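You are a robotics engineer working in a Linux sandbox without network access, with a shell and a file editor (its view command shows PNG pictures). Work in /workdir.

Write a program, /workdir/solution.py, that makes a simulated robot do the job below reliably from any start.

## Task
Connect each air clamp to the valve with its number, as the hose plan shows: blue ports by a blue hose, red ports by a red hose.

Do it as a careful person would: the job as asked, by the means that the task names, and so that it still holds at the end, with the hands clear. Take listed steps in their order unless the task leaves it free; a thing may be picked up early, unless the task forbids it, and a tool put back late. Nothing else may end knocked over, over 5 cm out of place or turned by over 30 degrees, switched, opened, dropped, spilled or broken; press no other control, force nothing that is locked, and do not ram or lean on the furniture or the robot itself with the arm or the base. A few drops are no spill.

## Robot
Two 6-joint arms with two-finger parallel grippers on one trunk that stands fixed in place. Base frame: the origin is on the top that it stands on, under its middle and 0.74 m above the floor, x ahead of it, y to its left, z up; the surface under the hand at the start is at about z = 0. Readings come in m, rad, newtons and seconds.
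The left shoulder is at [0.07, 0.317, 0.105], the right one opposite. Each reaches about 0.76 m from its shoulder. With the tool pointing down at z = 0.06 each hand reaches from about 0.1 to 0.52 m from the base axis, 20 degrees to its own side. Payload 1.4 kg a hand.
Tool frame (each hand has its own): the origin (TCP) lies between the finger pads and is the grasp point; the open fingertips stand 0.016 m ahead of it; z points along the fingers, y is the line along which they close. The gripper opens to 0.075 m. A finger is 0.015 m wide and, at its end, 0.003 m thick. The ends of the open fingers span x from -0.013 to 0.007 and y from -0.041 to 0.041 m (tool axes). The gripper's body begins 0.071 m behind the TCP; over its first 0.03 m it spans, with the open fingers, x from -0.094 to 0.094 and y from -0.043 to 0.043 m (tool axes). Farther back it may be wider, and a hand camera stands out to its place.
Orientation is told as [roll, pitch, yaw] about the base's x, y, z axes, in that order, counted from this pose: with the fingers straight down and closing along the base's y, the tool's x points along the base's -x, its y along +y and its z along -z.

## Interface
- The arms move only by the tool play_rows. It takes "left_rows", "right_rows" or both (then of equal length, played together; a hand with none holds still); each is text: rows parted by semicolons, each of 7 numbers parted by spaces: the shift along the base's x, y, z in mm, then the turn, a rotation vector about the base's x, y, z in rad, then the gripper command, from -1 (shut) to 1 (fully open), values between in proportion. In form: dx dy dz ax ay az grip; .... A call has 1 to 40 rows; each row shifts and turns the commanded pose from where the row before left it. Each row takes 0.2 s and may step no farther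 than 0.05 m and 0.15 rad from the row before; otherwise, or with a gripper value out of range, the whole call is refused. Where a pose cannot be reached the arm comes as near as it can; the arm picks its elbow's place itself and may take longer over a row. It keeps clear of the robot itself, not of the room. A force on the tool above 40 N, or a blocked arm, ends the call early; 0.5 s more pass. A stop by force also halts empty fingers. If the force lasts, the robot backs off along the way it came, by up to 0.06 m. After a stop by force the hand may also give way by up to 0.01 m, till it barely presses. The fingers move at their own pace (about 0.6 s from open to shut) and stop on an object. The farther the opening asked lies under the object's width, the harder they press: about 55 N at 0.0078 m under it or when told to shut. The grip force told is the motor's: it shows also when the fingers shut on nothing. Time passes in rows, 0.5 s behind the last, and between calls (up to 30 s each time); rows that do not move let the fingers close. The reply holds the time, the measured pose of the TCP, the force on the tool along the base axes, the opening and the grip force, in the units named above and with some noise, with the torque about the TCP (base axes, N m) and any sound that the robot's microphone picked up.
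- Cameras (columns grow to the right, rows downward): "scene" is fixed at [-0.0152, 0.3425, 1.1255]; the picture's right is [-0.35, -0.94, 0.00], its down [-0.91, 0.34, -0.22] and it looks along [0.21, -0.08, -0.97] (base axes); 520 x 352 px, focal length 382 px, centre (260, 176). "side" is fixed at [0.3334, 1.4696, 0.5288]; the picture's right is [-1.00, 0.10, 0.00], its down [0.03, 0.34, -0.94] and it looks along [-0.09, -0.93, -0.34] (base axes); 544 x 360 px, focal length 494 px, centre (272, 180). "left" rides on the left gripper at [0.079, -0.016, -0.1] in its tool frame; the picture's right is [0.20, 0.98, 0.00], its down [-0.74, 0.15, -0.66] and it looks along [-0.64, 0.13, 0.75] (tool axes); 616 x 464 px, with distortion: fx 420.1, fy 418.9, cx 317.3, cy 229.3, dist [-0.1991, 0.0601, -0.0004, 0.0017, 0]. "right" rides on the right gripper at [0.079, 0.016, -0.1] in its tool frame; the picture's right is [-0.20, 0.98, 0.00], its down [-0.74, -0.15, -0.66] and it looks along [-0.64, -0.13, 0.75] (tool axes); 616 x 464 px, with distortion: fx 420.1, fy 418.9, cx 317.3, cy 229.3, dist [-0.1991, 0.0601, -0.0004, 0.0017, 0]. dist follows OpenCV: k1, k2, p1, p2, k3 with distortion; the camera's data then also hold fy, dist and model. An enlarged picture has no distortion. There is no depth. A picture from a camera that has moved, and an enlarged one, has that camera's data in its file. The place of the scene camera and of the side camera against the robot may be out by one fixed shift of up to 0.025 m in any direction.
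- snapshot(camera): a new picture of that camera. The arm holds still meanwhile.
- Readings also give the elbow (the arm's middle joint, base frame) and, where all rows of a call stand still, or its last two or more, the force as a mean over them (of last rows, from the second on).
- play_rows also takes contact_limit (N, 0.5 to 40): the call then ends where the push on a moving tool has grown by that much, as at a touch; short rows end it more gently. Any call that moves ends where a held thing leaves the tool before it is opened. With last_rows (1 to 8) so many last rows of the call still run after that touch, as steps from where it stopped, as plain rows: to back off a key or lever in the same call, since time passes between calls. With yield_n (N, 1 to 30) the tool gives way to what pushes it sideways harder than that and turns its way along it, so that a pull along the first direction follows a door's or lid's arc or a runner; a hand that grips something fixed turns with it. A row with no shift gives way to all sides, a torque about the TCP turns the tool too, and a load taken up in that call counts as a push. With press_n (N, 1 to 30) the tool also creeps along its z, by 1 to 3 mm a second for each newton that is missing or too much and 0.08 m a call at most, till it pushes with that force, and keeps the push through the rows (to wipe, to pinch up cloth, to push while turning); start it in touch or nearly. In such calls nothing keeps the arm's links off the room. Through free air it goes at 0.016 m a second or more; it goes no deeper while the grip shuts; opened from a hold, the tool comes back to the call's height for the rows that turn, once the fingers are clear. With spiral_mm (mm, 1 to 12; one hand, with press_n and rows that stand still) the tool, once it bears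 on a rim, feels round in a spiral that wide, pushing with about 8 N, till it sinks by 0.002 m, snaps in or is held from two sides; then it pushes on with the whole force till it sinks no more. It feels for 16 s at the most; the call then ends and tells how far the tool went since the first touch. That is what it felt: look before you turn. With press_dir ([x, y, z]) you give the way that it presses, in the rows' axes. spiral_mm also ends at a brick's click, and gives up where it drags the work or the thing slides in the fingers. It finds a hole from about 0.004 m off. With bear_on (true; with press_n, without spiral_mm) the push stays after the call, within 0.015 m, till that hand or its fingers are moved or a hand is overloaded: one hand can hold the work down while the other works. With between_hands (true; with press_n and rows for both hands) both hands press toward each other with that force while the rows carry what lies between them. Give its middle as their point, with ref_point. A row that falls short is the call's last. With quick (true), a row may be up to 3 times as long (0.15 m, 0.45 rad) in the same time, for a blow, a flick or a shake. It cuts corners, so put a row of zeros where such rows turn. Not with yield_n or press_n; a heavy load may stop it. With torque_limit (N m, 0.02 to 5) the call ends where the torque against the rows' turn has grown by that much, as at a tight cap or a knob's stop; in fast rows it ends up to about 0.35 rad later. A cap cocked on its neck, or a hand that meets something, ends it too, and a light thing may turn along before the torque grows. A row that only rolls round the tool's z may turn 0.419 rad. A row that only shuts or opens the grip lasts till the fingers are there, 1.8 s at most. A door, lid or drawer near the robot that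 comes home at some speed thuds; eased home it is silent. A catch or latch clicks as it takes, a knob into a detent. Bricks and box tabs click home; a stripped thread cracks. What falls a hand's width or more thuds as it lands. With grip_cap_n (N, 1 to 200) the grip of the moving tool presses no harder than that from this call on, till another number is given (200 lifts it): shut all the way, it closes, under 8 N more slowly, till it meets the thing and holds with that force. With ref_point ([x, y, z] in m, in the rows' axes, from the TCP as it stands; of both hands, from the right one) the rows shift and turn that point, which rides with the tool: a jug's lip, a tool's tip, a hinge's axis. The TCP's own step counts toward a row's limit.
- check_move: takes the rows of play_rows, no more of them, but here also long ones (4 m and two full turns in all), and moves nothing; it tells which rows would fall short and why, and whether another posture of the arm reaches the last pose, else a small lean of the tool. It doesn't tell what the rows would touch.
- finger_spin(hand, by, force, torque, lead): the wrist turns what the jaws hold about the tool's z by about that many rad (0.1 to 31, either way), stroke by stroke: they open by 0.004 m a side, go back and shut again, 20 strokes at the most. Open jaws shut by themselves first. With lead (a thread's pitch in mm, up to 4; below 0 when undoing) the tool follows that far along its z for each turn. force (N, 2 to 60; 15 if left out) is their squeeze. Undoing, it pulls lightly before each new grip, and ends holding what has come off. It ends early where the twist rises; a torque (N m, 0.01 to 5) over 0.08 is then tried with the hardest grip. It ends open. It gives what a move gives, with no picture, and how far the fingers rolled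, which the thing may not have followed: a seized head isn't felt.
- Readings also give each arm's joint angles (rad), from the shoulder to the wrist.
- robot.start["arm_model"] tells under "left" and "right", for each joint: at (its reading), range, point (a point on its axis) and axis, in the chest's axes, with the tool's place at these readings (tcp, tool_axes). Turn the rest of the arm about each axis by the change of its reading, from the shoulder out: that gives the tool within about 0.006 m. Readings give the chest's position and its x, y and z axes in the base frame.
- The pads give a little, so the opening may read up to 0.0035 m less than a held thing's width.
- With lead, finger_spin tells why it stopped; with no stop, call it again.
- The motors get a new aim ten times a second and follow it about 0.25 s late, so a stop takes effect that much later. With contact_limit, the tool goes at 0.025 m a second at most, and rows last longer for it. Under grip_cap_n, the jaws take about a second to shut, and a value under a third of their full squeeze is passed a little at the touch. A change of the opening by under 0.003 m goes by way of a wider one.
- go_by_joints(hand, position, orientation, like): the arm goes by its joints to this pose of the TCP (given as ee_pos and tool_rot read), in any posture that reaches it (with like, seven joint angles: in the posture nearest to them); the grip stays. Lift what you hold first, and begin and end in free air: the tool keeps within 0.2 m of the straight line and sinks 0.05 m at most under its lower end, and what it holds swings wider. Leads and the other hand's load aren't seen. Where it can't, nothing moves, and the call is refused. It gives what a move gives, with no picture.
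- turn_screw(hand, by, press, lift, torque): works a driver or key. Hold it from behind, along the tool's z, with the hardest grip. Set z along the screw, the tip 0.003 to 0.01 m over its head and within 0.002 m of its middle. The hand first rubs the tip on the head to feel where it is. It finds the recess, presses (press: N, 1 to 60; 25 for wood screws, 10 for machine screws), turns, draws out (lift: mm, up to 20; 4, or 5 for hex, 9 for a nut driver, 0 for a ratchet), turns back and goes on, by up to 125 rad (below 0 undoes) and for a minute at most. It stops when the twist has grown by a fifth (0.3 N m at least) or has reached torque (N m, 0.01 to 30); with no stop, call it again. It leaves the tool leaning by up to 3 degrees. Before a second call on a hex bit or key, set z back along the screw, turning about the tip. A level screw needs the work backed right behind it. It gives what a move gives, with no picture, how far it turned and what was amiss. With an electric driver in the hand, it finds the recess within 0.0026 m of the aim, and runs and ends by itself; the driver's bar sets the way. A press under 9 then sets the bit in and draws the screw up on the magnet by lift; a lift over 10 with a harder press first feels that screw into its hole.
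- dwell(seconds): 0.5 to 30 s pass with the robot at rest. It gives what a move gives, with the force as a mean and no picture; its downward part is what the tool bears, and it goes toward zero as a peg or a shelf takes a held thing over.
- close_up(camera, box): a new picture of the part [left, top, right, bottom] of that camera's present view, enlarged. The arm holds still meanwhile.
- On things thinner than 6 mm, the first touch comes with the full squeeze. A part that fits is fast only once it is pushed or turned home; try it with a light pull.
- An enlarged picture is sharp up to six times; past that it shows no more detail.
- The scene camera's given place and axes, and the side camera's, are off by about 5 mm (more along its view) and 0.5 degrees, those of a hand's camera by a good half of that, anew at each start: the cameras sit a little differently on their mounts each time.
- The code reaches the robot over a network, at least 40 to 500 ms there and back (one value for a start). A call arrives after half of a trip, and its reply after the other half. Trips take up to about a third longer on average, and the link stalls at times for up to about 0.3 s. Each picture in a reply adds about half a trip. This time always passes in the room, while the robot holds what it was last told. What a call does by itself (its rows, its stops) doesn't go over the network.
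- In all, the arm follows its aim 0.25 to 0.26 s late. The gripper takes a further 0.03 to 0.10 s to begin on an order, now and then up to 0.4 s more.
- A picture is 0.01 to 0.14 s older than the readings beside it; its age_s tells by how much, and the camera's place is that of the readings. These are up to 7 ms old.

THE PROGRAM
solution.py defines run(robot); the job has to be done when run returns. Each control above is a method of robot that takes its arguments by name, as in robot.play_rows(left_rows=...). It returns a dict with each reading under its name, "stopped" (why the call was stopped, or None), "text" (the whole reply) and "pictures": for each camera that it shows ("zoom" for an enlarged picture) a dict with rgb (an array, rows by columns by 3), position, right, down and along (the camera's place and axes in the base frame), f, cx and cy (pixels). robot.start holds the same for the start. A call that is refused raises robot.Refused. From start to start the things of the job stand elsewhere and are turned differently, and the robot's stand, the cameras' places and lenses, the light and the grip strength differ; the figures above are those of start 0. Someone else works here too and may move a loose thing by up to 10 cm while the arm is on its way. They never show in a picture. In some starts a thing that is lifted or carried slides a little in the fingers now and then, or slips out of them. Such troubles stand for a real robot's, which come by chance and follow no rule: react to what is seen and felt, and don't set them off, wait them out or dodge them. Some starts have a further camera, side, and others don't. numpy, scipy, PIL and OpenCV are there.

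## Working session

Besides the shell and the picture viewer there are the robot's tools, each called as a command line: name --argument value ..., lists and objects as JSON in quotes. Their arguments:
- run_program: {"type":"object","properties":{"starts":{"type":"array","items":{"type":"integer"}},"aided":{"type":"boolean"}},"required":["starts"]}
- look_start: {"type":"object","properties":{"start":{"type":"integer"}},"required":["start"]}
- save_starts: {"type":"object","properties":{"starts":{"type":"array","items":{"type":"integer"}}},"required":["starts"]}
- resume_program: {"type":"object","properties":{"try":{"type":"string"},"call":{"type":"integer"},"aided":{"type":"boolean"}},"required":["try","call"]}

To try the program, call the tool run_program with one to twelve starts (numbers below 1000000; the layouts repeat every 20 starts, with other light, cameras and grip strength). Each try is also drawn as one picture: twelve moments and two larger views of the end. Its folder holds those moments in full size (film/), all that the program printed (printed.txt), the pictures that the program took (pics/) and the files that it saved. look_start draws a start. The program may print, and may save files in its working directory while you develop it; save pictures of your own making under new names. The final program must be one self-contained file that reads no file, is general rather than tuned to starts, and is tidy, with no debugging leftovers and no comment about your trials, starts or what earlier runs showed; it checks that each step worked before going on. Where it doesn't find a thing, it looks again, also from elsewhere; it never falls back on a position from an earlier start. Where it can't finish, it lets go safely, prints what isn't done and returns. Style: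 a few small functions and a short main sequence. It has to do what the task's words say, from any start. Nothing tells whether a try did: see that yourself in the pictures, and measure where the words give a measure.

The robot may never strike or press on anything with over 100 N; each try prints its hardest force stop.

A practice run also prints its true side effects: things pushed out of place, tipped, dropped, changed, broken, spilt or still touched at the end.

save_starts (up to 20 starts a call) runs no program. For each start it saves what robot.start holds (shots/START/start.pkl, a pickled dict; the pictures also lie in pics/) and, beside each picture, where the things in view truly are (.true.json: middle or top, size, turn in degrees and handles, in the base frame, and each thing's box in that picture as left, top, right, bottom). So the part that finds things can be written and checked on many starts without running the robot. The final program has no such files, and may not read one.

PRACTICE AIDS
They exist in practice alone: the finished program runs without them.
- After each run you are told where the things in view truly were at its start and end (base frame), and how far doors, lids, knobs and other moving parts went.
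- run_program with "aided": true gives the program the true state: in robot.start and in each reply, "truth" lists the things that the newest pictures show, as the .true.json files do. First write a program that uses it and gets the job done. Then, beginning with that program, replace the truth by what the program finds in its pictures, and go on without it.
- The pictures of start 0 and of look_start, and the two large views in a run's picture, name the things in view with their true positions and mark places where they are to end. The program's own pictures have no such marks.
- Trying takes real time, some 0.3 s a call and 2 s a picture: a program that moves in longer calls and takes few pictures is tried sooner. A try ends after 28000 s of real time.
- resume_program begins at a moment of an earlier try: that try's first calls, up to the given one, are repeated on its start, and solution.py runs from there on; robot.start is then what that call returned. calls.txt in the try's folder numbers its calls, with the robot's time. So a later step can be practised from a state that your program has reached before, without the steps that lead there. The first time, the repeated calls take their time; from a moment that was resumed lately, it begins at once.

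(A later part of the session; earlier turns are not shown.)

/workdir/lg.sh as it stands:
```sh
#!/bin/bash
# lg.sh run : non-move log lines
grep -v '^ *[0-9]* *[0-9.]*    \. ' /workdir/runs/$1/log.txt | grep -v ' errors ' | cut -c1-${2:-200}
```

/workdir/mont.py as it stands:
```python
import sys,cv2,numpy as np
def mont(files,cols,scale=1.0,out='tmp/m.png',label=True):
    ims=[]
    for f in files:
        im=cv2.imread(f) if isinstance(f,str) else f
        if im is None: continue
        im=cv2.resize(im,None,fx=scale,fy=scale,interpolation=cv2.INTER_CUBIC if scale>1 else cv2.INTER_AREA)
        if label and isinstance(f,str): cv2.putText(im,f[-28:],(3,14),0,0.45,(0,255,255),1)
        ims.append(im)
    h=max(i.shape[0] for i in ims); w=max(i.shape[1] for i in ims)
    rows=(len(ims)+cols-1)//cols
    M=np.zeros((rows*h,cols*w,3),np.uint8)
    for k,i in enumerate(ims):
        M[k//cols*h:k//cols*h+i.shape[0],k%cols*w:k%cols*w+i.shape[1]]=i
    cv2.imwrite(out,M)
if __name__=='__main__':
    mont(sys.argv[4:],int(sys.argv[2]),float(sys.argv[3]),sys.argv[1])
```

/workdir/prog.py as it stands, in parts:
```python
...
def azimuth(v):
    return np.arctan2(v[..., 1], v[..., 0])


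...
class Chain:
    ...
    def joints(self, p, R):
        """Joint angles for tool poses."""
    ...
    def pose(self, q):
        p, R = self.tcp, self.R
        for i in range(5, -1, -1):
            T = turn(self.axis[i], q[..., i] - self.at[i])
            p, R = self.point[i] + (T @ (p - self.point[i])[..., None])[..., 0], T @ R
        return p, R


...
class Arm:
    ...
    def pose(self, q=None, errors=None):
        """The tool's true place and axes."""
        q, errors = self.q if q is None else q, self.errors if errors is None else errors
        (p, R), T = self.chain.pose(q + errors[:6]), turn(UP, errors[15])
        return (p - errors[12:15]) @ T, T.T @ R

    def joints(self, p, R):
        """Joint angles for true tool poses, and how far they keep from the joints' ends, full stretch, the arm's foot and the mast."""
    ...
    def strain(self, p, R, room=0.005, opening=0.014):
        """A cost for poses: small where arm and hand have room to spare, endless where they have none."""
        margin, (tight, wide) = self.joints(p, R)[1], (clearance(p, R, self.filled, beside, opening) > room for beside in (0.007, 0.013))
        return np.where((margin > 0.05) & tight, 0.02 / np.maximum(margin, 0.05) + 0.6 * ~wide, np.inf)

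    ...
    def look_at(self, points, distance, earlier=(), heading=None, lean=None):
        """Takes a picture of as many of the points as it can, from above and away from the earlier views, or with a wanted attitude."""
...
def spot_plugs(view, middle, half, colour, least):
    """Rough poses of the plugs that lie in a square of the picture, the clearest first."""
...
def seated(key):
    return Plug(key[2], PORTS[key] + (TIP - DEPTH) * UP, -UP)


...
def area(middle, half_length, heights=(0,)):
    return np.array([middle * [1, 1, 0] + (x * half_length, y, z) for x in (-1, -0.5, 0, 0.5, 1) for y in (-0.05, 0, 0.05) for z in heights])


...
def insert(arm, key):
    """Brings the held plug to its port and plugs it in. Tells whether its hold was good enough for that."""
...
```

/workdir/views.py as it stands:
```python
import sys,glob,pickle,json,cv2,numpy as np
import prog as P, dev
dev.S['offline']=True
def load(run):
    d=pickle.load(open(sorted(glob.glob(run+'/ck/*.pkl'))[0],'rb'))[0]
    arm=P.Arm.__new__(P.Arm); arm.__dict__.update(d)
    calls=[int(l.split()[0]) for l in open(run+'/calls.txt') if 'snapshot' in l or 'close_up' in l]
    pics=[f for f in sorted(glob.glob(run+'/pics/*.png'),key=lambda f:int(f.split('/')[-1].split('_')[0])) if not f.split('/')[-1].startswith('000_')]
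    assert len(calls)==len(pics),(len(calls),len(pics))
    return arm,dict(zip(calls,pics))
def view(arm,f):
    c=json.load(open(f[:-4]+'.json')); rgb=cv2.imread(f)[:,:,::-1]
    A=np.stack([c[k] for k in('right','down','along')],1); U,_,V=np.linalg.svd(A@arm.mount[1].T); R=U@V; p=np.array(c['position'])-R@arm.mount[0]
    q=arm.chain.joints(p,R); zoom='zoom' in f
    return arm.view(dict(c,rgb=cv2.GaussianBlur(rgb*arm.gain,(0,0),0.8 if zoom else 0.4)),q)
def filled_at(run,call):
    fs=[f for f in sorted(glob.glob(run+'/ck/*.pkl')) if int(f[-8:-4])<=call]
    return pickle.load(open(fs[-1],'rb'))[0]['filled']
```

```bash
cd /workdir && ls runs/041_start216/dbg | grep -E 'trace.jpg|tow|W' | sed -n 1,200p | tr '\n' ' ' | cut -c1-1500; ./lg.sh 041_start216 190 | awk '$1>=237 && $1<=400' | grep -v 'survey\|held\|near\|caught\|before'
```

```text
0061_trace.jpg 0143_trace.jpg 0213_trace.jpg 0269_sideW.jpg 0270_sceneW.jpg 0312_trace.jpg 0314_trace.jpg 0316_trace.jpg 0318_trace.jpg 0323_tow.jpg 0328_sideW.jpg 0329_sceneW.jpg 0338_trace.jpg 0340_trace.jpg 0342_trace.jpg 0344_trace.jpg 0348_tow.jpg 0352_sideW.jpg 0353_sceneW.jpg 0361_trace.jpg 0362_trace.jpg 0363_trace.jpg 0364_trace.jpg 0368_tow.jpg 0371_sideW.jpg 0372_sceneW.jpg 0379_trace.jpg 0380_trace.jpg 0382_trace.jpg 0384_trace.jpg 0389_tow.jpg 0392_sideW.jpg 0393_sceneW.jpg 0400_trace.jpg 0401_trace.jpg 0402_trace.jpg 0404_trace.jpg 0407_tow.jpg 0410_sideW.jpg 0411_sceneW.jpg 0420_trace.jpg 0422_trace.jpg 0424_trace.jpg 0426_trace.jpg 0430_tow.jpg 0434_towed.jpg 0437_sideW.jpg 0438_sceneW.jpg 0447_trace.jpg 0448_trace.jpg 0450_trace.jpg 0452_trace.jpg 0456_tow.jpg 0460_towed.jpg 0468_trace.jpg 0469_trace.jpg 0471_trace.jpg 0473_trace.jpg 0476_tow.jpg 0480_towed.jpg 0486_trace.jpg 0487_trace.jpg 0489_trace.jpg 0491_trace.jpg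 0496_tow.jpg 0499_sideW.jpg 0500_sceneW.jpg 0508_trace.jpg 0510_trace.jpg 0512_trace.jpg 0514_trace.jpg 0517_tow.jpg 0521_towed.jpg 0529_trace.jpg 0530_trace.jpg 0532_trace.jpg 0534_trace.jpg 0537_tow.jpg 0541_towed.jpg 0548_trace.jpg 0549_trace.jpg 0550_trace.jpg 0551_trace.jpg 0556_tow.jpg 0559_sideW.jpg 0560_sceneW.jpg 0563_sideW.jpg 0564_sceneW.jpg 0586_trace.jpg 0588_trace.jpg 0590_trace.jpg 0592_trace.jpg 0597_tow.jpg 0601_towed.jpg 0610_trace.jpg 0654_sideW.jpg 0655_sceneW.jpg 0670_trace.jpg 0684_sideW.jpg 0685_sceneW.jpg 0694_trace.jpg
 237  436.5 standing ('valve', 2, 'red') [-0.44  0.17 -0.09] 0.48
 237  436.5 ===== ('clamp', 2, 'blue')
 244  457.4 lying [100.1 221.3  13.7] [-0.18  0.9  -0.4 ] 0.67 1 
 249  465.9 touch [ 0.59 -0.58 -4.97] 17.27 skew 0 lean -2 tilt 0
 256  478.4 set down [ 99.8 327.8  16.8] h100 [-21.4 -62.    2.1]
 263  489.6 lying [ 87.7 273.    7.5] [-0.08  0.99 -0.09] 0.75 1 
 263  489.6 reseat [ -3.3   6.8 -15.2]
 268  502.7 FAILED ('clamp', 2, 'blue') the fingers did not close on the plug
 272  506.6 ===== ('clamp', 2, 'blue')
 274  512.4 standing ('clamp', 2, 'blue') [-0.   -0.03 -2.54] 0.05
 281  532.6 lying [ 92.1 271.7   8. ] [-0.23  0.97 -0.01] 0.87 1 
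 285  540.0 touch [-3.18 -3.23  1.5 ] 19.56 skew 0 lean 22 tilt 0
 291  552.5 ring ('clamp', 2, 'blue') h-110 b-58 [-2.1   1.55 -0.74] 0.83
 295  559.1 press 9 [-0.88  0.9  -4.34]
 297  562.7 pivot [ 2.11  0.09 -5.82]
 300  565.6 straight [  1.3   1.  -11.2]
 301  568.5 press 16 0 0 [  2.2   1.8 -16.9] {'snap'}
 305  572.5 standing ('clamp', 2, 'blue') [-0.8  -3.47  0.35] 0.50
 305  572.5 ===== ('valve', 2, 'blue')
 310  582.4 trace 2 222222222222222222211111111112222222222110111 denied 0.04 end [124.7 275.3  -1.5] 
 312  586.0 trace 3 333333333333333333222222222223333333222222222 denied 0.02 end [ 95.2 222.6  -0.4] 
 314  590.7 trace 4 344444434444444433333333333334444333333333333 denied 0.04 end [ 77.6 205.2  55.8] 
 316  597.8 trace 5 455555545555555554444444444444555544444444444 denied 0.07 end [ 82.8 194.7  36.4] 
 318  602.5 trace 6 566666556666666665555555555556666655455555555 denied 0.08 end [ 77.9 198.5  45. ] 
 318  602.5 tow 7 [ 77.9 198.5  45. ] at [ 86.9 249.6  35.3] way -87 slope 0.25 h-87 b0 0.14
 325  621.0 hose width 3.40 [-1.49 -0.53 -5.52]
 325  621.0 tow to [-52.  318.5  25.5] h-120
 327  626.7 FAILED ('valve', 2, 'blue') the arm was stopped on its way
 336  639.7 trace 2 222222222222222222211111111000001111111111111 denied 0.01 end [ 11.7 133.5  88.9] 
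 338  644.8 trace 3 333333333333333322111111111122222211111111111 denied 0.02 end [144.2 239.8  -1.9] 
 340  650.2 trace 4 444444444444444432222222222223333322222222222 denied 0.02 end [ 75.  208.8  52.2] 
 342  655.5 trace 5 455555555555555543333333333333444333333333333 denied 0.04 end [ 61.1 198.2  59.2] 
 344  663.1 trace 6 566666666666666654444444444444555444444444444 denied 0.04 end [ 62.7 199.   57.1] 
 344  663.1 tow 11 [ 62.7 199.   57.1] at [ 56.1 251.7  17.5] way 17 slope -0.07 h-163 b0 0.56
 350  677.6 hose width 4.20 [-1.25 -2.84  0.22]
 350  677.6 tow to [-104.   306.2   25.5] h120
 351  684.0 FAILED ('valve', 2, 'blue') the arm was stopped on its way
 360  696.5 trace 2 122222222222222222222222222222222222222222202 denied 0.03 end [-118.2  -49.2  330.7] 
 361  696.5 trace 3 233333333333333333333333333333333333333303330 denied 0.04 end [-119.1  -48.5  328.9] 
 362  696.5 trace 4 244444444444444444444444444444444444444444444 denied 0.05 end [-117.6  -32.5  315.8] 
 363  696.5 trace 5 355555555555555555555555555555555555255505550 denied 0.05 end [-117.9  -65.5  344.6] 
 364  696.5 trace 6 466666666666666666666666666666666666666360660 denied 0.07 end [-118.7  -46.4  328.2] 
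 364  696.5 tow 12 [-118.7  -46.4  328.2] at [-89.8   7.9 275.1] way -150 slope 0.63 h-142 b-30 2.35
 370  721.1 hose width 0.00 [ -1.2   0.6 -10.5]
 370  721.1 FAILED ('valve', 2, 'blue') the fingers did not close on the hose
 378  730.9 trace 2 222222222222222222222222222222222222222220000 denied 0.00 end [-83.2 103.1 396.9] 
 379  730.9 trace 3 333333333333333333333333333333333333333333333 denied 0.00 end [-14.4 166.9 121.7] 
 380  730.9 trace 4 444444444444444444444444444444444444444444444 denied 0.00 end [-22.4 165.1 116.6] 
 382  740.1 trace 5 555555555555555555555555555555555555544455555 denied 0.09 end [ 26.4 232.   54.2] 
 384  746.6 trace 6 666666666666666666666666666666666666665444455 denied 0.27 end [ 14.5 204.7 110.7] 
 384  746.6 tow 9 [ 14.5 204.7 110.7] at [ 24.4 235.3  60.6] way -52 slope 0.58 h128 b0 0.61
 391  766.0 hose width 0.00 [-1.04 -1.37 -7.21]
 391  766.0 FAILED ('valve', 2, 'blue') the fingers did not close on the hose
 399  778.5 trace 2 222222222222222222222222222222222222222222020 denied 0.01 end [-53.3  99.  392.4] 
 400  778.5 trace 3 333333333333333333333333333333333333333333333 denied 0.00 end [ 15.9 189.2  74.3] 
```

```bash
cd /workdir && d=runs/041_start216/dbg; python3 mont.py /tmp/m.png 3 1.0 $d/0270_sceneW.jpg $d/0329_sceneW.jpg $d/0353_sceneW.jpg $d/0438_sceneW.jpg $d/0500_sceneW.jpg $d/0564_sceneW.jpg; python3 - <<'EOF'
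import cv2,numpy as np
im=cv2.imread('/workdir/runs/041_start216/dbg/0318_trace.jpg'); w=im.shape[1]//6
cv2.imwrite('/tmp/m2.png',np.vstack([im[:,:3*w],im[:,3*w:]]))
EOF
```

```text
(no output)
```

View /tmp/m.png

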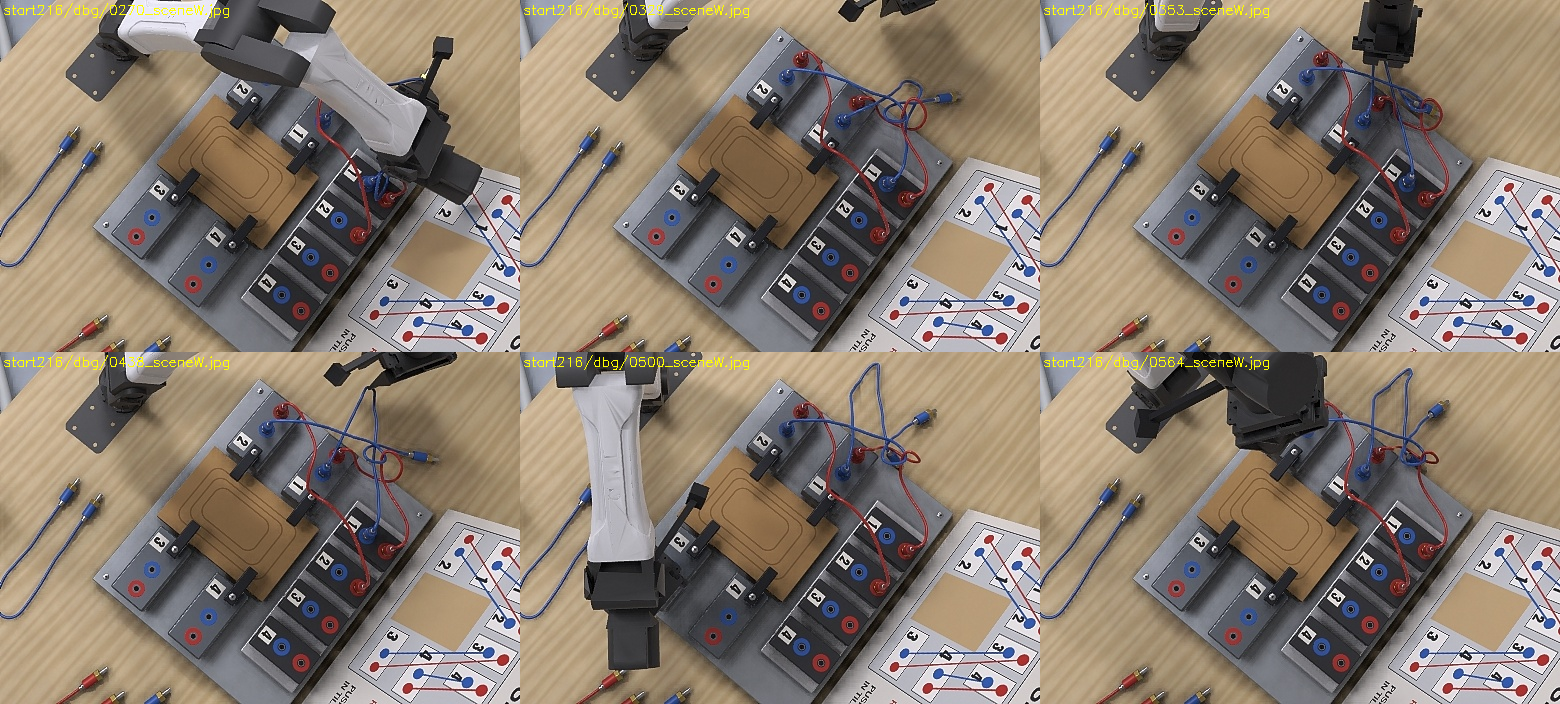

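View /tmp/m2.png

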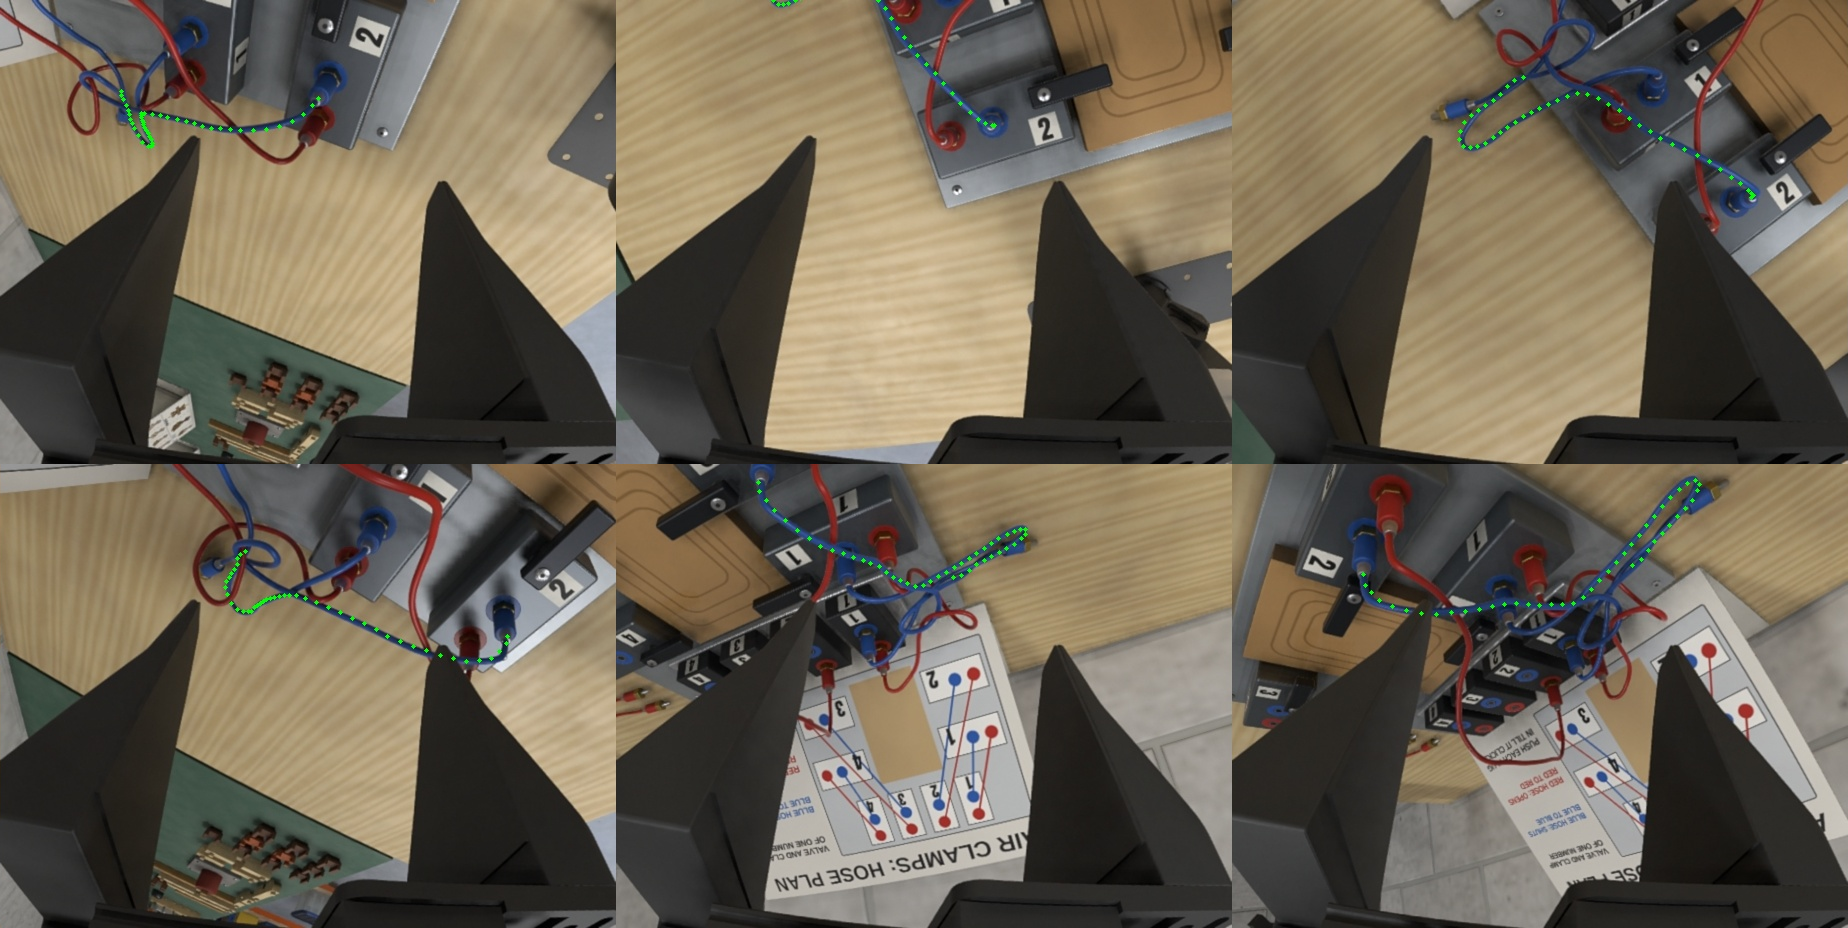

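```bash
cd /workdir && ./lg.sh 041_start216 190 | awk '$1>=305 && $1<=345' | grep 'survey'; python3 - <<'EOF'
import sys; sys.path.insert(0,'/workdir')
from views import *
run='/workdir/runs/041_start216'
arm,pics=load(run); arm.filled=filled_at(run,310)
vs=[view(arm,pics[c]) for c in sorted(pics) if 306<=c<=318]
for v in vs:
    print([ (p.centre*1000).round().tolist()+[round(np.degrees(P.azimuth(p.axis)))] for p in P.spot_plugs(v,np.array([0.05,0.2,0]),0.25,'blue',0.3)],[ (p.centre*1000).round().tolist() for p in P.spot_plugs(v,np.array([0.05,0.2,0]),0.25,'blue',0.63)])
EOF
```

```text
 308  578.4 survey 
 310  582.4 survey 
 312  586.0 survey b(108,257,8)60
 314  590.7 survey 
 316  597.8 survey b(106,257,8)60
 318  602.5 survey b(105,257,8)60
 334  636.5 survey 
 336  639.7 survey 
 338  644.8 survey 
 340  650.2 survey b(108,261,8)50
 342  655.5 survey 
 344  663.1 survey b(108,262,8)60
[[106.0, 252.0, 8.0, 60], [-74.0, 164.0, 52.0, 40]] []
[[-86.0, 132.0, 52.0, -150]] []
[[105.0, 257.0, 8.0, 70], [93.0, 204.0, 8.0, 80], [94.0, 229.0, 8.0, 100], [84.0, 185.0, 20.0, -100], [48.0, 160.0, 20.0, -110]] [[105.0, 257.0, 8.0]]
[[107.0, 263.0, 8.0, 60], [83.0, 217.0, 8.0, -110], [33.0, 239.0, 8.0, 60], [-82.0, 119.0, 52.0, -30], [9.0, 132.0, 52.0, -100], [-92.0, 130.0, 52.0, 140]] []
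[[106.0, 257.0, 8.0, 60], [106.0, 236.0, 8.0, 110], [113.0, 97.0, 52.0, 170], [138.0, 140.0, 20.0, 150], [101.0, 186.0, 20.0, 110], [117.0, 202.0, 8.0, 110], [124.0, 93.0, 52.0, -20], [102.0, 163.0, 20.0, -120], [-84.0, 126.0, 52.0, 150], [-19.0, 104.0, 27.0, -150], [74.0, 119.0, 37.0, -110]] [[106.0, 257.0, 8.0]]
[[105.0, 256.0, 8.0, 80], [124.0, 119.0, 51.0, -60], [15.0, 123.0, 52.0, -160], [97.0, 119.0, 52.0, -50], [-99.0, 143.0, 52.0, 100], [115.0, 144.0, 20.0, 50], [-91.0, 125.0, 52.0, 110], [-80.0, 97.0, 53.0, -80], [97.0, 121.0, 20.0, -120], [-49.0, 64.0, 35.0, -20], [100.0, 133.0, 20.0, 70], [111.0, 108.0, 52.0, 110], [106.0, 228.0, 8.0, -70], [91.0, 53.0, 52.0, 160], [103.0, 187.0, 20.0, 80]] [[105.0, 256.0, 8.0]]
```

```bash
cd /workdir && ./lg.sh 041_start212 170 | awk '$1>=278 && $1<=510' | grep -v 'survey\|held\|near\|caught\|before\|trace [245]'; ls runs/041_start212/dbg | grep sceneW | tr '\n' ' '
```

```text
 278  421.3 standing ('clamp', 2, 'blue') [ 0.28 -0.8   0.09] 0.51
 278  421.3 ===== ('valve', 2, 'blue')
 284  429.5 trace 3 233333333333333333333333333333333333333333333 denied 0.03 end [-194.3  159.5   -1.2] 
 290  443.1 lying [-240.4  122.8    8.4] [-0.8  -0.6   0.01] 0.79 1 
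 296  449.1 touch [10.1  1.1 17. ] 38.45 skew 49 lean -11 tilt 30
 297  449.9 FAILED ('valve', 2, 'blue') a finger could not get down beside the plug
 308  460.8 trace 3 23333333333333333333333333333333333333333333332222 denied 0.04 end [-234.   124.3   10.4] (-237,125):1.85/50
 308  460.8 tow 14 [-234.   124.3   10.4] at [-151.3  198.7   29.5] way -131 slope -0.03 h-131 b0 1.15
 314  472.9 hose width 0.00 [ 1.82 -0.77 -1.05]
 314  472.9 FAILED ('valve', 2, 'blue') the fingers did not close on the hose
 324  482.6 trace 3 333333333333333333333333333333333333333333333333111 denied 0.03 end [-229.   128.     9.9] (-237,125):1.82/52
 326  488.8 lying [-240.1  122.8    8.8] [-0.8  -0.6  -0.01] 0.80 1 
 332  495.0 touch [ 9.6  0.3 16.6] 38.45 skew 48 lean -11 tilt 30
 333  495.8 FAILED ('valve', 2, 'blue') a finger could not get down beside the plug
 341  501.8 FAILED ('valve', 2, 'blue') the arm was stopped on its way
 345  504.6 ===== ('valve', 2, 'blue')
 347  508.0 standing ('valve', 2, 'blue') [-0.12  0.14 -2.9 ] 0.05
 353  516.5 trace 3 333333333333333333333333333333333333333333333333333311 denied 0.01 end [-230.8  129.5    8.2] (-237,124):1.87/54
 355  522.6 lying [-240.1  122.9    8.6] [-0.79 -0.61  0.01] 0.79 1 
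 361  528.8 touch [ 9.4 -0.4 15.2] 36.57 skew 46 lean -6 tilt 30
 362  529.5 FAILED ('valve', 2, 'blue') a finger could not get down beside the plug
 371  535.1 trace 3 333333333333333333333333333333333333333333333 denied 0.01 end [-65.2  52.8 233.5] 
 374  535.1 trace 6 666666666666666666666666666666666666666666666 denied 0.02 end [-62.8  55.5 229.9] 
 374  535.1 tow 23 [-62.8  55.5 229.9] at [-127.5   88.1  220.3] way -114 slope 0.48 h-110 b-15 3.16
 381  553.8 hose width 0.20 [ 0.02  0.18 -7.19]
 381  553.8 FAILED ('valve', 2, 'blue') the fingers did not close on the hose
 390  561.2 trace 3 333333333333333333333333333333333333333333333 denied 0.02 end [-220.1  142.     1.2] 
 396  576.6 FAILED ('valve', 2, 'blue') the arm was stopped on its way
 404  582.1 FAILED ('valve', 2, 'blue') the arm was stopped on its way
 408  584.4 ===== ('valve', 2, 'blue')
 411  587.3 FAILED ('valve', 2, 'blue') the arm was stopped on its way
 415  589.2 ===== ('valve', 2, 'blue')
 418  592.3 FAILED ('valve', 2, 'blue') the arm was stopped on its way
 422  594.2 ===== ('valve', 2, 'blue')
 426  599.7 standing ('valve', 2, 'blue') [-0.17 -0.62 -2.98] 0.06
 432  610.6 trace 3 23333333333333333333333333333333333333333333333322222 denied 0.03 end [-236.8  129.7    2. ] (-236,125):1.83/53
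 434  616.2 lying [-240.8  123.4    8.2] [-0.79 -0.62  0.01] 0.84 1 
 440  622.4 touch [10.   0.1 16.1] 37.07 skew 45 lean -6 tilt 30
 441  623.2 FAILED ('valve', 2, 'blue') a finger could not get down beside the plug
 451  633.2 trace 3 2333333333333333333333333333333333333333333333333333 denied 0.04 end [-240.   118.2   10.7] (-236,124):1.91/52
 451  633.2 tow 15 [-240.   118.2   10.7] at [-149.4  199.    29.2] way -134 slope -0.01 h-134 b15 1.43
 456  646.5 hose width 0.00 [-0.63 -0.14  1.2 ]
 456  646.5 FAILED ('valve', 2, 'blue') the fingers did not close on the hose
 466  657.0 trace 3 333333333333333333333333333333333333333333333333333 denied 0.02 end [-226.1  133.1   14.2] (-228,132):1.92/55
 468  663.5 lying [-231.9  129.2   10. ] [-0.77 -0.63  0.04] 0.80 1 
 470  666.1 lying [-232.6  130.6    8.3] [-0.77 -0.63 -0.  ] 0.90 1 
 475  672.8 touch [ 4.5  -1.13  5.33] 25.93 skew 42 lean -2 tilt 30
 477  674.5 FAILED ('valve', 2, 'blue') the fingers did not close on the plug
 487  684.6 trace 3 2333333333333333333333333333333333333333333333322 denied 0.02 end [-225.4  140.8    7.9] (-232,135):1.91/49
 487  684.6 tow 16 [-225.4  140.8    7.9] at [-129.9  223.7   17.5] way -129 slope 0.07 h-129 b0 0.94
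 492  696.1 hose width 3.70 [ 0.34 -0.48 -0.63]
 492  696.1 tow to [  6.1 272.2  25.5] h-170
 494  701.0 hose width 3.70
 503  717.5 trace 3 33333333333333333323333332233333333333333333333333 denied 0.06 end [-129.9  249.1    9.2] (-125,249):1.85/50
 505  725.7 lying [-127.5  247.     7.6] [-0.97  0.25  0.02] 0.94 1 
 509  731.2 touch [-0.27  0.49  2.03] 19.56 skew 0 lean 17 tilt 0
0094_sceneW.jpg 0299_sceneW.jpg 0316_sceneW.jpg 0335_sceneW.jpg 0343_sceneW.jpg 0364_sceneW.jpg 0383_sceneW.jpg 0398_sceneW.jpg 0406_sceneW.jpg 0413_sceneW.jpg 0420_sceneW.jpg 0443_sceneW.jpg 0458_sceneW.jpg 0479_sceneW.jpg 0643_sceneW.jpg 0854_sceneW.jpg 0946_sceneW.jpg 
```

```bash
cd /workdir && d=runs/041_start212/dbg; python3 mont.py /tmp/m.png 3 0.9 $d/0299_sceneW.jpg $d/0290_fit.jpg $(ls $d/031*_tow.jpg) $(ls $d/045*_tow.jpg) $d/0406_sceneW.jpg $d/0405_sideW.jpg; awk '$1>=337 && $1<=341 || $1>=366 && $1<=376 || $1>=391 && $1<=412' runs/041_start212/log.txt | cut -c1-330 | grep '   \. '
```

```text
 337  498.2    . 3 p [-215.4  109.7   73.1] h278 b-12 F [0.1, 0.1, 0.0] M [0.0, 0.0, 0.03] w30.4 g0   
 338  499.3    . 1 p [-214.7  109.8   73.1] h278 b-12 F [-0.4, 1.0, -0.8] M [-0.03, -0.02, 0.0] w75.3 g0   
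 339  500.2    . 9 p [-215.   110.2   76. ] h278 b-13 F [0.9, 0.5, 0.1] M [-0.04, 0.0, -0.05] w75.3 g0   left hand out of reach, approached as far as the arm can: row 1 (row 1: the arm would meet the robot's body; short by 0.005 m and 0.07 rad)
 340  501.0    . 8 p [-215.1  110.2   76. ] h278 b-13 F [-0.4, 0.7, -1.2] M [-0.05, 0.01, -0.02] w75.3 g0   left hand out of reach, approached as far as the arm can: row 1 (row 1: the arm would meet the robot's body; short by 0.008 m and 0.105 rad)
 341  501.8    . 8 p [-215.1  110.2   76. ] h278 b-13 F [0.9, -0.4, 0.2] M [-0.05, -0.01, 0.0] w75.3 g0   left hand out of reach, approached as far as the arm can: row 1 (row 1: the arm would meet the robot's body; short by 0.008 m and 0.105 rad)
 366  531.7    . 3 p [-216.3  112.    72. ] h273 b-7 F [-0.2, -0.6, -0.3] M [-0.02, -0.04, 0.01] w29.7 g0   
 367  532.8    . 1 p [-216.2  111.8   72.8] h274 b-8 F [-0.3, -0.8, -1.7] M [0.0, 0.02, 0.05] w75.1 g0   
 368  535.1    . 8 p [-109.1  112.9  198.3] h270 b-0 F [0.8, -0.1, -0.7] M [0.01, -0.01, 0.01] w75.1 g0   
 375  546.7    . 6 p [-125.1   89.   262.4] h244 b-18 F [-0.1, 0.1, -1.4] M [0.01, -0.04, 0.01] w27.6 g0   
 376  548.0    . 2 p [-129.6   86.2  245.1] h244 b-17 F [0.2, 0.4, 1.5] M [-0.02, 0.03, 0.01] w27.6 g0 {'contact_limit': 15}  
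 392  567.6    . 7 p [-161.9  203.2  174.3] h1 b30 F [-0.6, 0.1, 0.8] M [0.0, 0.03, 0.0] w74.9 g0   
 394  574.8    . 28 p [-244.3  142.7  111.3] h184 b-7 F [0.3, 0.3, -0.1] M [0.0, 0.0, -0.01] w36.0 g0   left hand out of reach, approached as far as the arm can: row 24 (row 24: the arm would meet the robot's body; short by 0.005 m and 0.14 rad
 395  575.8    . 10 p [-241.9  149.1  143.8] h183 b-13 F [0.3, -0.2, -0.8] M [0.02, 0.02, 0.01] w36.0 g0   left hand out of reach, approached as far as the arm can: row 2 (row 2: joint 4 at its end (1 is at the shoulder); short by 0.019 m and 0.08
 396  576.6    . 9 p [-240.6  149.8  148.4] h183 b-13 F [-1.0, 1.1, -0.4] M [0.0, 0.02, 0.01] w36.0 g0   left hand out of reach, approached as far as the arm can: row 1 (row 1: joint 4 at its end (1 is at the shoulder); short by 0.018 m and 0.08
 399  577.7    . 1 p [-240.4  150.1  149.2] h183 b-13 F [-0.4, -0.3, -1.4] M [0.0, -0.01, -0.01] w30.1 g0 {'grip_cap_n': 200}  
 400  578.5    . 3 p [-239.1  150.6  153.8] h183 b-14 F [-0.2, 0.3, -1.6] M [0.03, -0.06, 0.01] w30.1 g0   left hand out of reach, approached as far as the arm can: row 1 (row 1: joint 4 at its end (1 is at the shoulder); short by 0.008 m and 0.03
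 401  579.7    . 1 p [-239.2  150.9  154.6] h183 b-14 F [0.3, 0.9, 0.5] M [0.01, 0.02, 0.0] w74.9 g0   
 402  580.6    . 14 p [-238.8  151.   156.9] h183 b-15 F [-0.4, -0.3, -0.9] M [0.05, -0.01, -0.01] w74.9 g0   left hand out of reach, approached as far as the arm can: row 1 (row 1: joint 4 at its end (1 is at the shoulder); short by 0.032 m and 0.12
 403  581.4    . 14 p [-237.8  151.8  160.4] h183 b-15 F [-0.7, -0.4, 0.2] M [-0.01, 0.02, -0.02] w74.9 g0   left hand out of reach, approached as far as the arm can: row 1 (row 1: joint 4 at its end (1 is at the shoulder); short by 0.03 m and 0.105
 404  582.1    . 14 p [-237.1  152.5  164.1] h183 b-16 F [0.8, -0.4, -0.4] M [0.02, 0.0, 0.02] w74.9 g0   left hand out of reach, approached as far as the arm can: row 1 (row 1: joint 4 at its end (1 is at the shoulder); short by 0.026 m and 0.08
 407  583.5    . 1 p [-236.2  151.7  164.3] h183 b-16 F [-0.1, -0.1, 0.1] M [0.01, -0.03, 0.0] w30.8 g0 {'grip_cap_n': 200}  
 408  584.4    . 2 p [-234.9  153.   171.7] h183 b-17 F [-0.6, 0.8, 0.9] M [-0.03, 0.01, 0.02] w30.8 g0   left hand out of reach, approached as far as the arm can: row 1 (row 1: joint 4 at its end (1 is at the shoulder); short by 0.012 m and 0.03
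 409  585.7    . 15 p [-233.8  152.9  175.8] h183 b-18 F [-0.4, -0.4, -0.8] M [0.01, 0.03, 0.01] w25.6 g0   left hand out of reach, approached as far as the arm can: row 1 (row 1: joint 4 at its end (1 is at the shoulder); short by 0.024 m and 0.07
 410  586.5    . 15 p [-233.5  152.5  177.8] h183 b-18 F [0.8, 0.3, 0.7] M [-0.01, -0.02, -0.04] w25.6 g0   left hand out of reach, approached as far as the arm can: row 1 (row 1: joint 4 at its end (1 is at the shoulder); short by 0.022 m and 0.05
 411  587.3    . 15 p [-232.5  153.8  179.6] h183 b-18 F [-0.5, 0.4, -1.9] M [0.02, -0.02, 0.01] w25.6 g0   left hand out of reach, approached as far as the arm can: row 1 (row 1: joint 4 at its end (1 is at the shoulder); short by 0.02 m and 0.052
```

View /tmp/m.png

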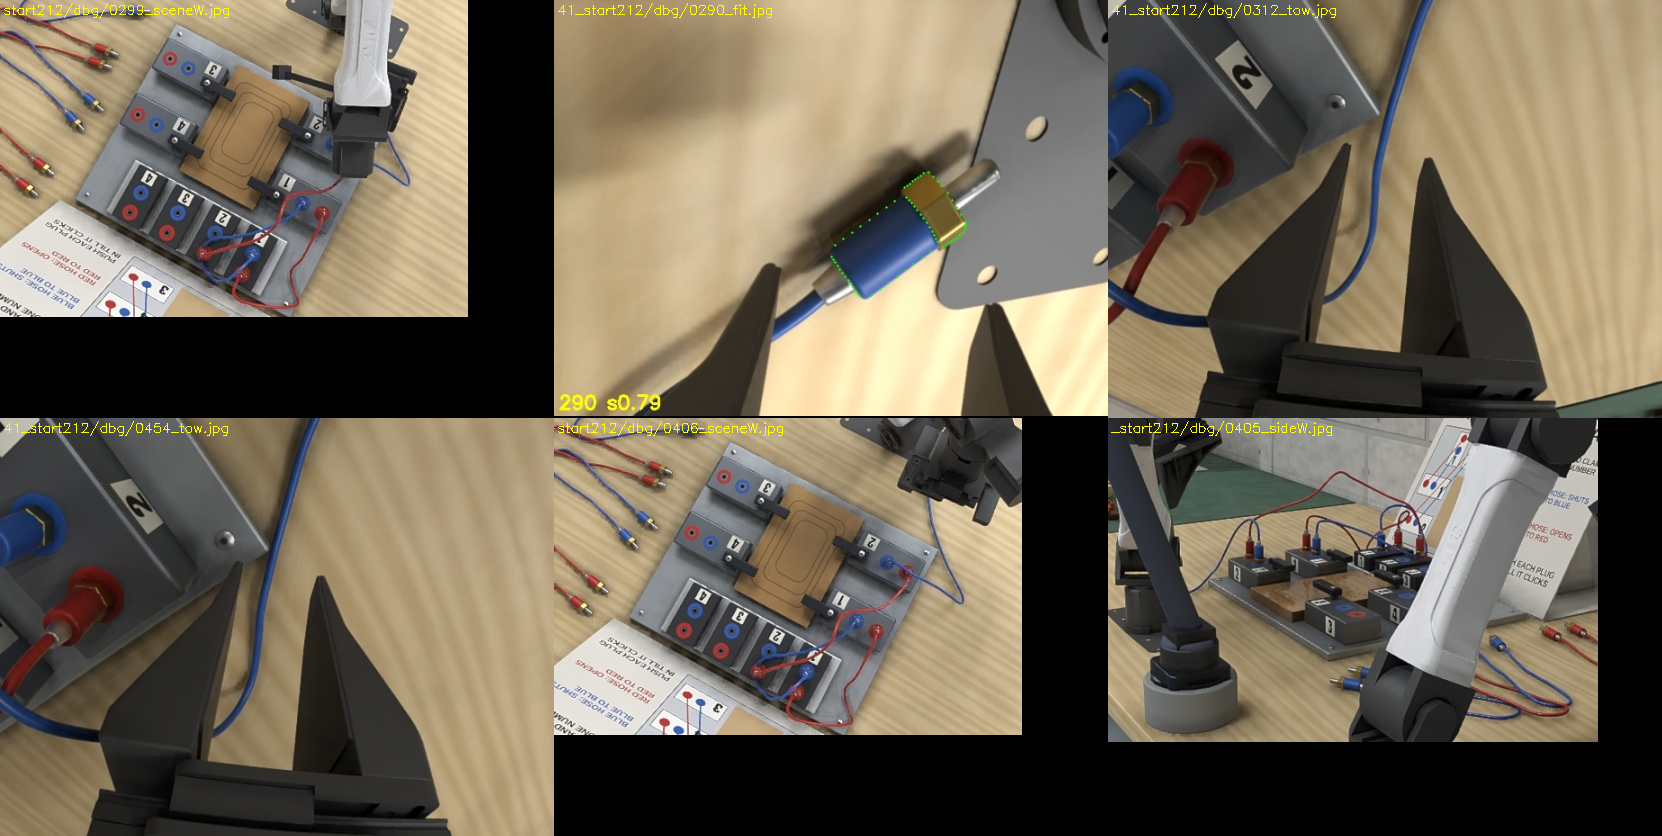

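```bash
cd /workdir && awk '$1>=367 && $1<=374 || $1>=293 && $1<=297' runs/041_start212/log.txt | cut -c1-260; sed -n 367,372p runs/041_start212/calls.txt;  ./lg.sh 041_start226 170 | awk '$1>=815 && $1<=1030' | grep -v 'held\|near\|caught\|before\|trace [245]' | sed 's/ r([^ ]*//g' | grep -v 'survey *$' | cut -c1-150; ls runs/041_start226/dbg | grep sceneW | tr '\n' ' '
```

```text
 293  446.8    . 1 p [-222.3  108.2   38.6] h275 b-9 F [0.3, 1.0, 0.2] M [0.0, 0.02, 0.01] w45.9 g0 {'contact_limit': 15}  
 294  447.6    . 1 p [-222.3  108.2   38.5] h275 b-9 F [1.1, 1.4, 0.6] M [-0.01, 0.03, -0.01] w45.9 g0 {'contact_limit': 15}  
 295  448.4    . 1 p [-222.4  108.2   38.5] h275 b-9 F [0.8, 0.8, 0.9] M [-0.05, 0.04, 0.0] w45.9 g0 {'contact_limit': 15}  
 296  449.1    . 1 p [-222.4  108.2   38.5] h275 b-9 F [0.6, 1.0, 0.8] M [-0.05, -0.01, 0.05] w45.9 g0 {'contact_limit': 6}  left hand out of reach, approached as far as the arm can: row 1 (row 1: the arm would meet the robot's body; short by 0.027 m and 0.035
 296  449.1 touch [10.1  1.1 17. ] 38.45 skew 49 lean -11 tilt 30
 297  449.9    . 1 p [-215.9  110.    34.5] h277 b-11 F [-0.5, 0.5, 0.3] M [-0.03, 0.0, 0.0] w45.9 g0   
 297  449.9 FAILED ('valve', 2, 'blue') a finger could not get down beside the plug
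 367  532.8    . 1 p [-216.2  111.8   72.8] h274 b-8 F [-0.3, -0.8, -1.7] M [0.0, 0.02, 0.05] w75.1 g0   
 368  535.1    . 8 p [-109.1  112.9  198.3] h270 b-0 F [0.8, -0.1, -0.7] M [0.01, -0.01, 0.01] w75.1 g0   
 369  535.1 survey b(-238,125,8)-140
 370  535.1 survey b(-239,124,8)-140
 370  535.1 trace 2 222222222222222222222222222222222222222222222 denied 0.01 end [-200.    90.1  104.3] 
 371  535.1 survey b(-238,125,8)-140
 371  535.1 trace 3 333333333333333333333333333333333333333333333 denied 0.01 end [-65.2  52.8 233.5] 
 372  535.1 survey b(-239,124,8)-140
 372  535.1 trace 4 444444444444444444444444444444444444244230004 denied 0.07 end [-125.3  -16.5  355.2] 
 373  535.1 survey b(-238,125,8)-140
 373  535.1 trace 5 555555555555555555555555555555555555555555555 denied 0.01 end [-190.7   81.3  131.7] 
 374  535.1 survey b(-239,125,8)-140
 374  535.1 trace 6 666666666666666666666666666666666666666666666 denied 0.02 end [-62.8  55.5 229.9] 
 374  535.1 tow 23 [-62.8  55.5 229.9] at [-127.5   88.1  220.3] way -114 slope 0.48 h-110 b-15 3.16
367 532.8 s play_rows
368 535.1 s play_rows
369 535.2 s snapshot
370 535.9 s snapshot
371 537.3 s snapshot
372 538.7 s snapshot
 815 1501.2 standing ('valve', 3, 'red') [-1.94 -0.22 -0.64] 0.51
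 815 1501.2 ===== ('clamp', 3, 'blue')
 820 1512.1 survey b(119,-202,8)-50
 822 1515.7 survey b(147,-214,8)10
 824 1518.9 survey b(119,-201,8)-60
 826 1522.9 trace 3 233233333333333333333333333333333333333333333 denied 0.06 end [ 100.6 -116.3  135.7] 
 828 1528.1 survey b(149,-213,8)20
 830 1533.4 survey b(145,-212,8)10
 832 1539.4 survey b(146,-212,8)10
 832 1539.4 trace 6 566466666566666666666666666666655666666656666 denied 0.22 end [ 116.8 -102.8  108.3] 
 832 1539.4 tow 7 [ 111.3 -193.    11.5] at [  87.3 -174.2   63.1] way -104 slope -0.64 h76 b0 0.66
 838 1557.6 hose width 1.60 [-1.35  1.15 -9.25]
 838 1557.6 tow to [  12.6 -250.8   25.5] h20
 841 1565.1 hose width 3.80
 848 1576.7 survey b(111,-199,8)-40
 850 1579.8 survey b(146,-222,8)-10
 854 1589.0 trace 3 123233333333333333332222222222222233333333333 denied 0.11 end [ 115.1 -210.8   14.3] 
 856 1593.6 tow 14 [ 101.7 -191.8    8. ] at [  50.2 -153.7   97.6] way -42 slope -0.32 h138 b0 1.16
 863 1609.9 hose width 3.60 [-1.56  0.99 -7.6 ]
 863 1609.9 tow to [  37.  -214.    25.5] h30
 872 1643.8 FAILED ('clamp', 3, 'blue') the arm was stopped on its way
 887 1668.8 survey b(145,-218,8)0
 889 1678.7 lying [ 144.5 -219.5   11.8] [1.   0.05 0.  ] 0.82 1 
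 897 1692.2 touch [3.49 2.22 8.28] 30.10 skew 20 lean 32 tilt 0
 897 1692.2 FAILED ('clamp', 3, 'blue') a finger could not get down beside the plug
 912 1717.3 survey b(148,-215,8)10
 914 1720.2 survey b(148,-216,8)10
 916 1727.9 survey b(147,-217,8)10
 918 1731.8 survey b(148,-215,8)0
 918 1731.8 trace 3 210333333333333333333333333333333333333333333 denied 0.14 end [ 101.  -191.6    2. ] 
 920 1736.7 survey b(146,-216,8)0
 922 1742.6 survey b(151,-218,8)10
 924 1748.2 survey b(145,-218,8)10 b(115,-201,8)-40
 924 1748.2 trace 6 46236646666655555556665544556666666655655564466666646 denied 0.46 end [ 115.5 -193.3   10.1] (115,-201):2.38/53
 924 1748.2 tow 12 [ 136.7 -217.4    8. ] at [  74.1 -163.4   54. ] way -34 slope -0.21 h146 b0 0.63
 932 1766.5 hose width 0.00 [ 1.09  4.38 -6.02]
 932 1766.5 FAILED ('clamp', 3, 'blue') the fingers did not close on the hose
 947 1791.2 survey b(151,-226,8)10 b(121,-201,8)-50
 949 1800.9 lying [ 150.8 -226.2   11.4] [1.   0.1  0.01] 0.81 1 
 955 1811.4 touch [4.78 1.47 4.89] 26.36 skew 20 lean 32 tilt 0
 956 1812.9 FAILED ('clamp', 3, 'blue') the fingers did not close on the plug
 969 1833.9 survey b(154,-224,8)10
 971 1837.7 survey b(154,-226,8)10
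 973 1840.6 survey b(154,-225,8)10 b(123,-202,8)-50
 975 1844.4 survey b(154,-226,8)10
 975 1844.4 trace 3 130333333333333333333333333322233333333333333333332333 denied 0.13 end [ 120.1 -206.9    6.5] (123,-202):1.72/54
 975 1844.4 tow 7 [ 141.9 -226.6    8. ] at [ 109.6 -186.    29.2] way -44 slope -0.14 h136 b-15 0.43
 983 1861.1 hose width 5.60 [-1.62 -0.34  0.44]
 983 1861.1 tow to [ -77.7 -334.9   25.2] h-130
 984 1867.1 FAILED ('clamp', 3, 'blue') the arm was stopped on its way
 988 1871.1 FAILED ('clamp', 3, 'blue') its plug could not be picked up
 992 1875.0 ===== ('clamp', 3, 'blue')
 994 1881.6 standing ('clamp', 3, 'blue') [ 0.11 -0.02 -2.6 ] 0.05
 999 1892.1 survey b(124,-236,8)0
1001 1896.2 lying [ 118.6 -237.5   11.2] [ 1.    0.07 -0.01] 0.78 2 
1005 1903.6 touch [1.15 3.06 2.69] 23.96 skew 15 lean 32 tilt 0
1012 1916.5 ring ('clamp', 3, 'blue') h95 b-58 [ 0.92  0.41 -0.36] 0.82
1016 1923.6 press 9 [-1.35  0.36 -2.87]
1018 1927.5 pivot [ 1.39 -0.03 -3.71]
1021 1930.2 straight [-6.32  0.99 -2.9 ]
1021 1930.2 MISSED missed
1027 1937.6 ring ('clamp', 3, 'blue') h90 b-45 [ 0.87  0.88 -0.05] 0.85
0140_sceneW.jpg 0226_sceneW.jpg 0729_sceneW.jpg 0874_sceneW.jpg 0899_sceneW.jpg 0934_sceneW.jpg 0958_sceneW.jpg 0986_sceneW.jpg 0990_sceneW.jpg 1059_sceneW.jpg 
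```

```bash
cd /workdir && python3 - <<'EOF'
import sys; sys.path.insert(0,'/workdir')
from views import *
run='/workdir/runs/041_start212'
arm,pics=load(run); arm.filled=filled_at(run,370)
v=view(arm,pics[369])
c=json.load(open(pics[369][:-4]+'.json'))
A=np.stack([c[k] for k in('right','down','along')],1); U,_,V=np.linalg.svd(A@arm.mount[1].T); R=U@V; p=np.array(c['position'])-R@arm.mount[0]
arm.q=arm.chain.joints(p,R)
ch=arm.choose
def choose(p,R,cost,*a):
    s=arm.strain(p,R,*a); print('nan',np.isnan(cost).sum(),np.isnan(s).sum(),'finite',np.isfinite(s).sum(), (cost+s).min()); r=ch(p,R,cost,*a); print(r and r[0]); return r
arm.choose=choose; arm.travel=lambda *a,**k:None; arm.look=lambda:None
plug=P.seated(('clamp',2,'blue'))
pts=P.area(plug.centre+0.05*P.Y,0.14,(0.01,0.1))
for i in range(3): arm.look_at(pts+np.random.normal(0,0.008,3),0.36,[v])
print(arm.pose())
EOF
```

```text
nan 0 0 finite 5 -3.710487111000066
[-0.13  0.08  0.21]
nan 0 0 finite 8 -3.8938084498394074
[-0.16  0.21  0.22]
nan 0 0 finite 1 -3.422821608608112
[-0.1   0.13  0.24]
(array([-0.11,  0.11,  0.2 ]), array([[ 0.  , -0.97,  0.25],
       [-1.  ,  0.  ,  0.01],
       [-0.01, -0.25, -0.97]]))
```

```bash
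cd /workdir && d=runs/041_start226/dbg; python3 mont.py /tmp/m.png 3 1.0 $d/0729_sceneW.jpg $d/0874_sceneW.jpg $d/0899_sceneW.jpg $d/0889_fit.jpg $d/0986_sceneW.jpg $d/1059_sceneW.jpg
```

```text
(no output)
```

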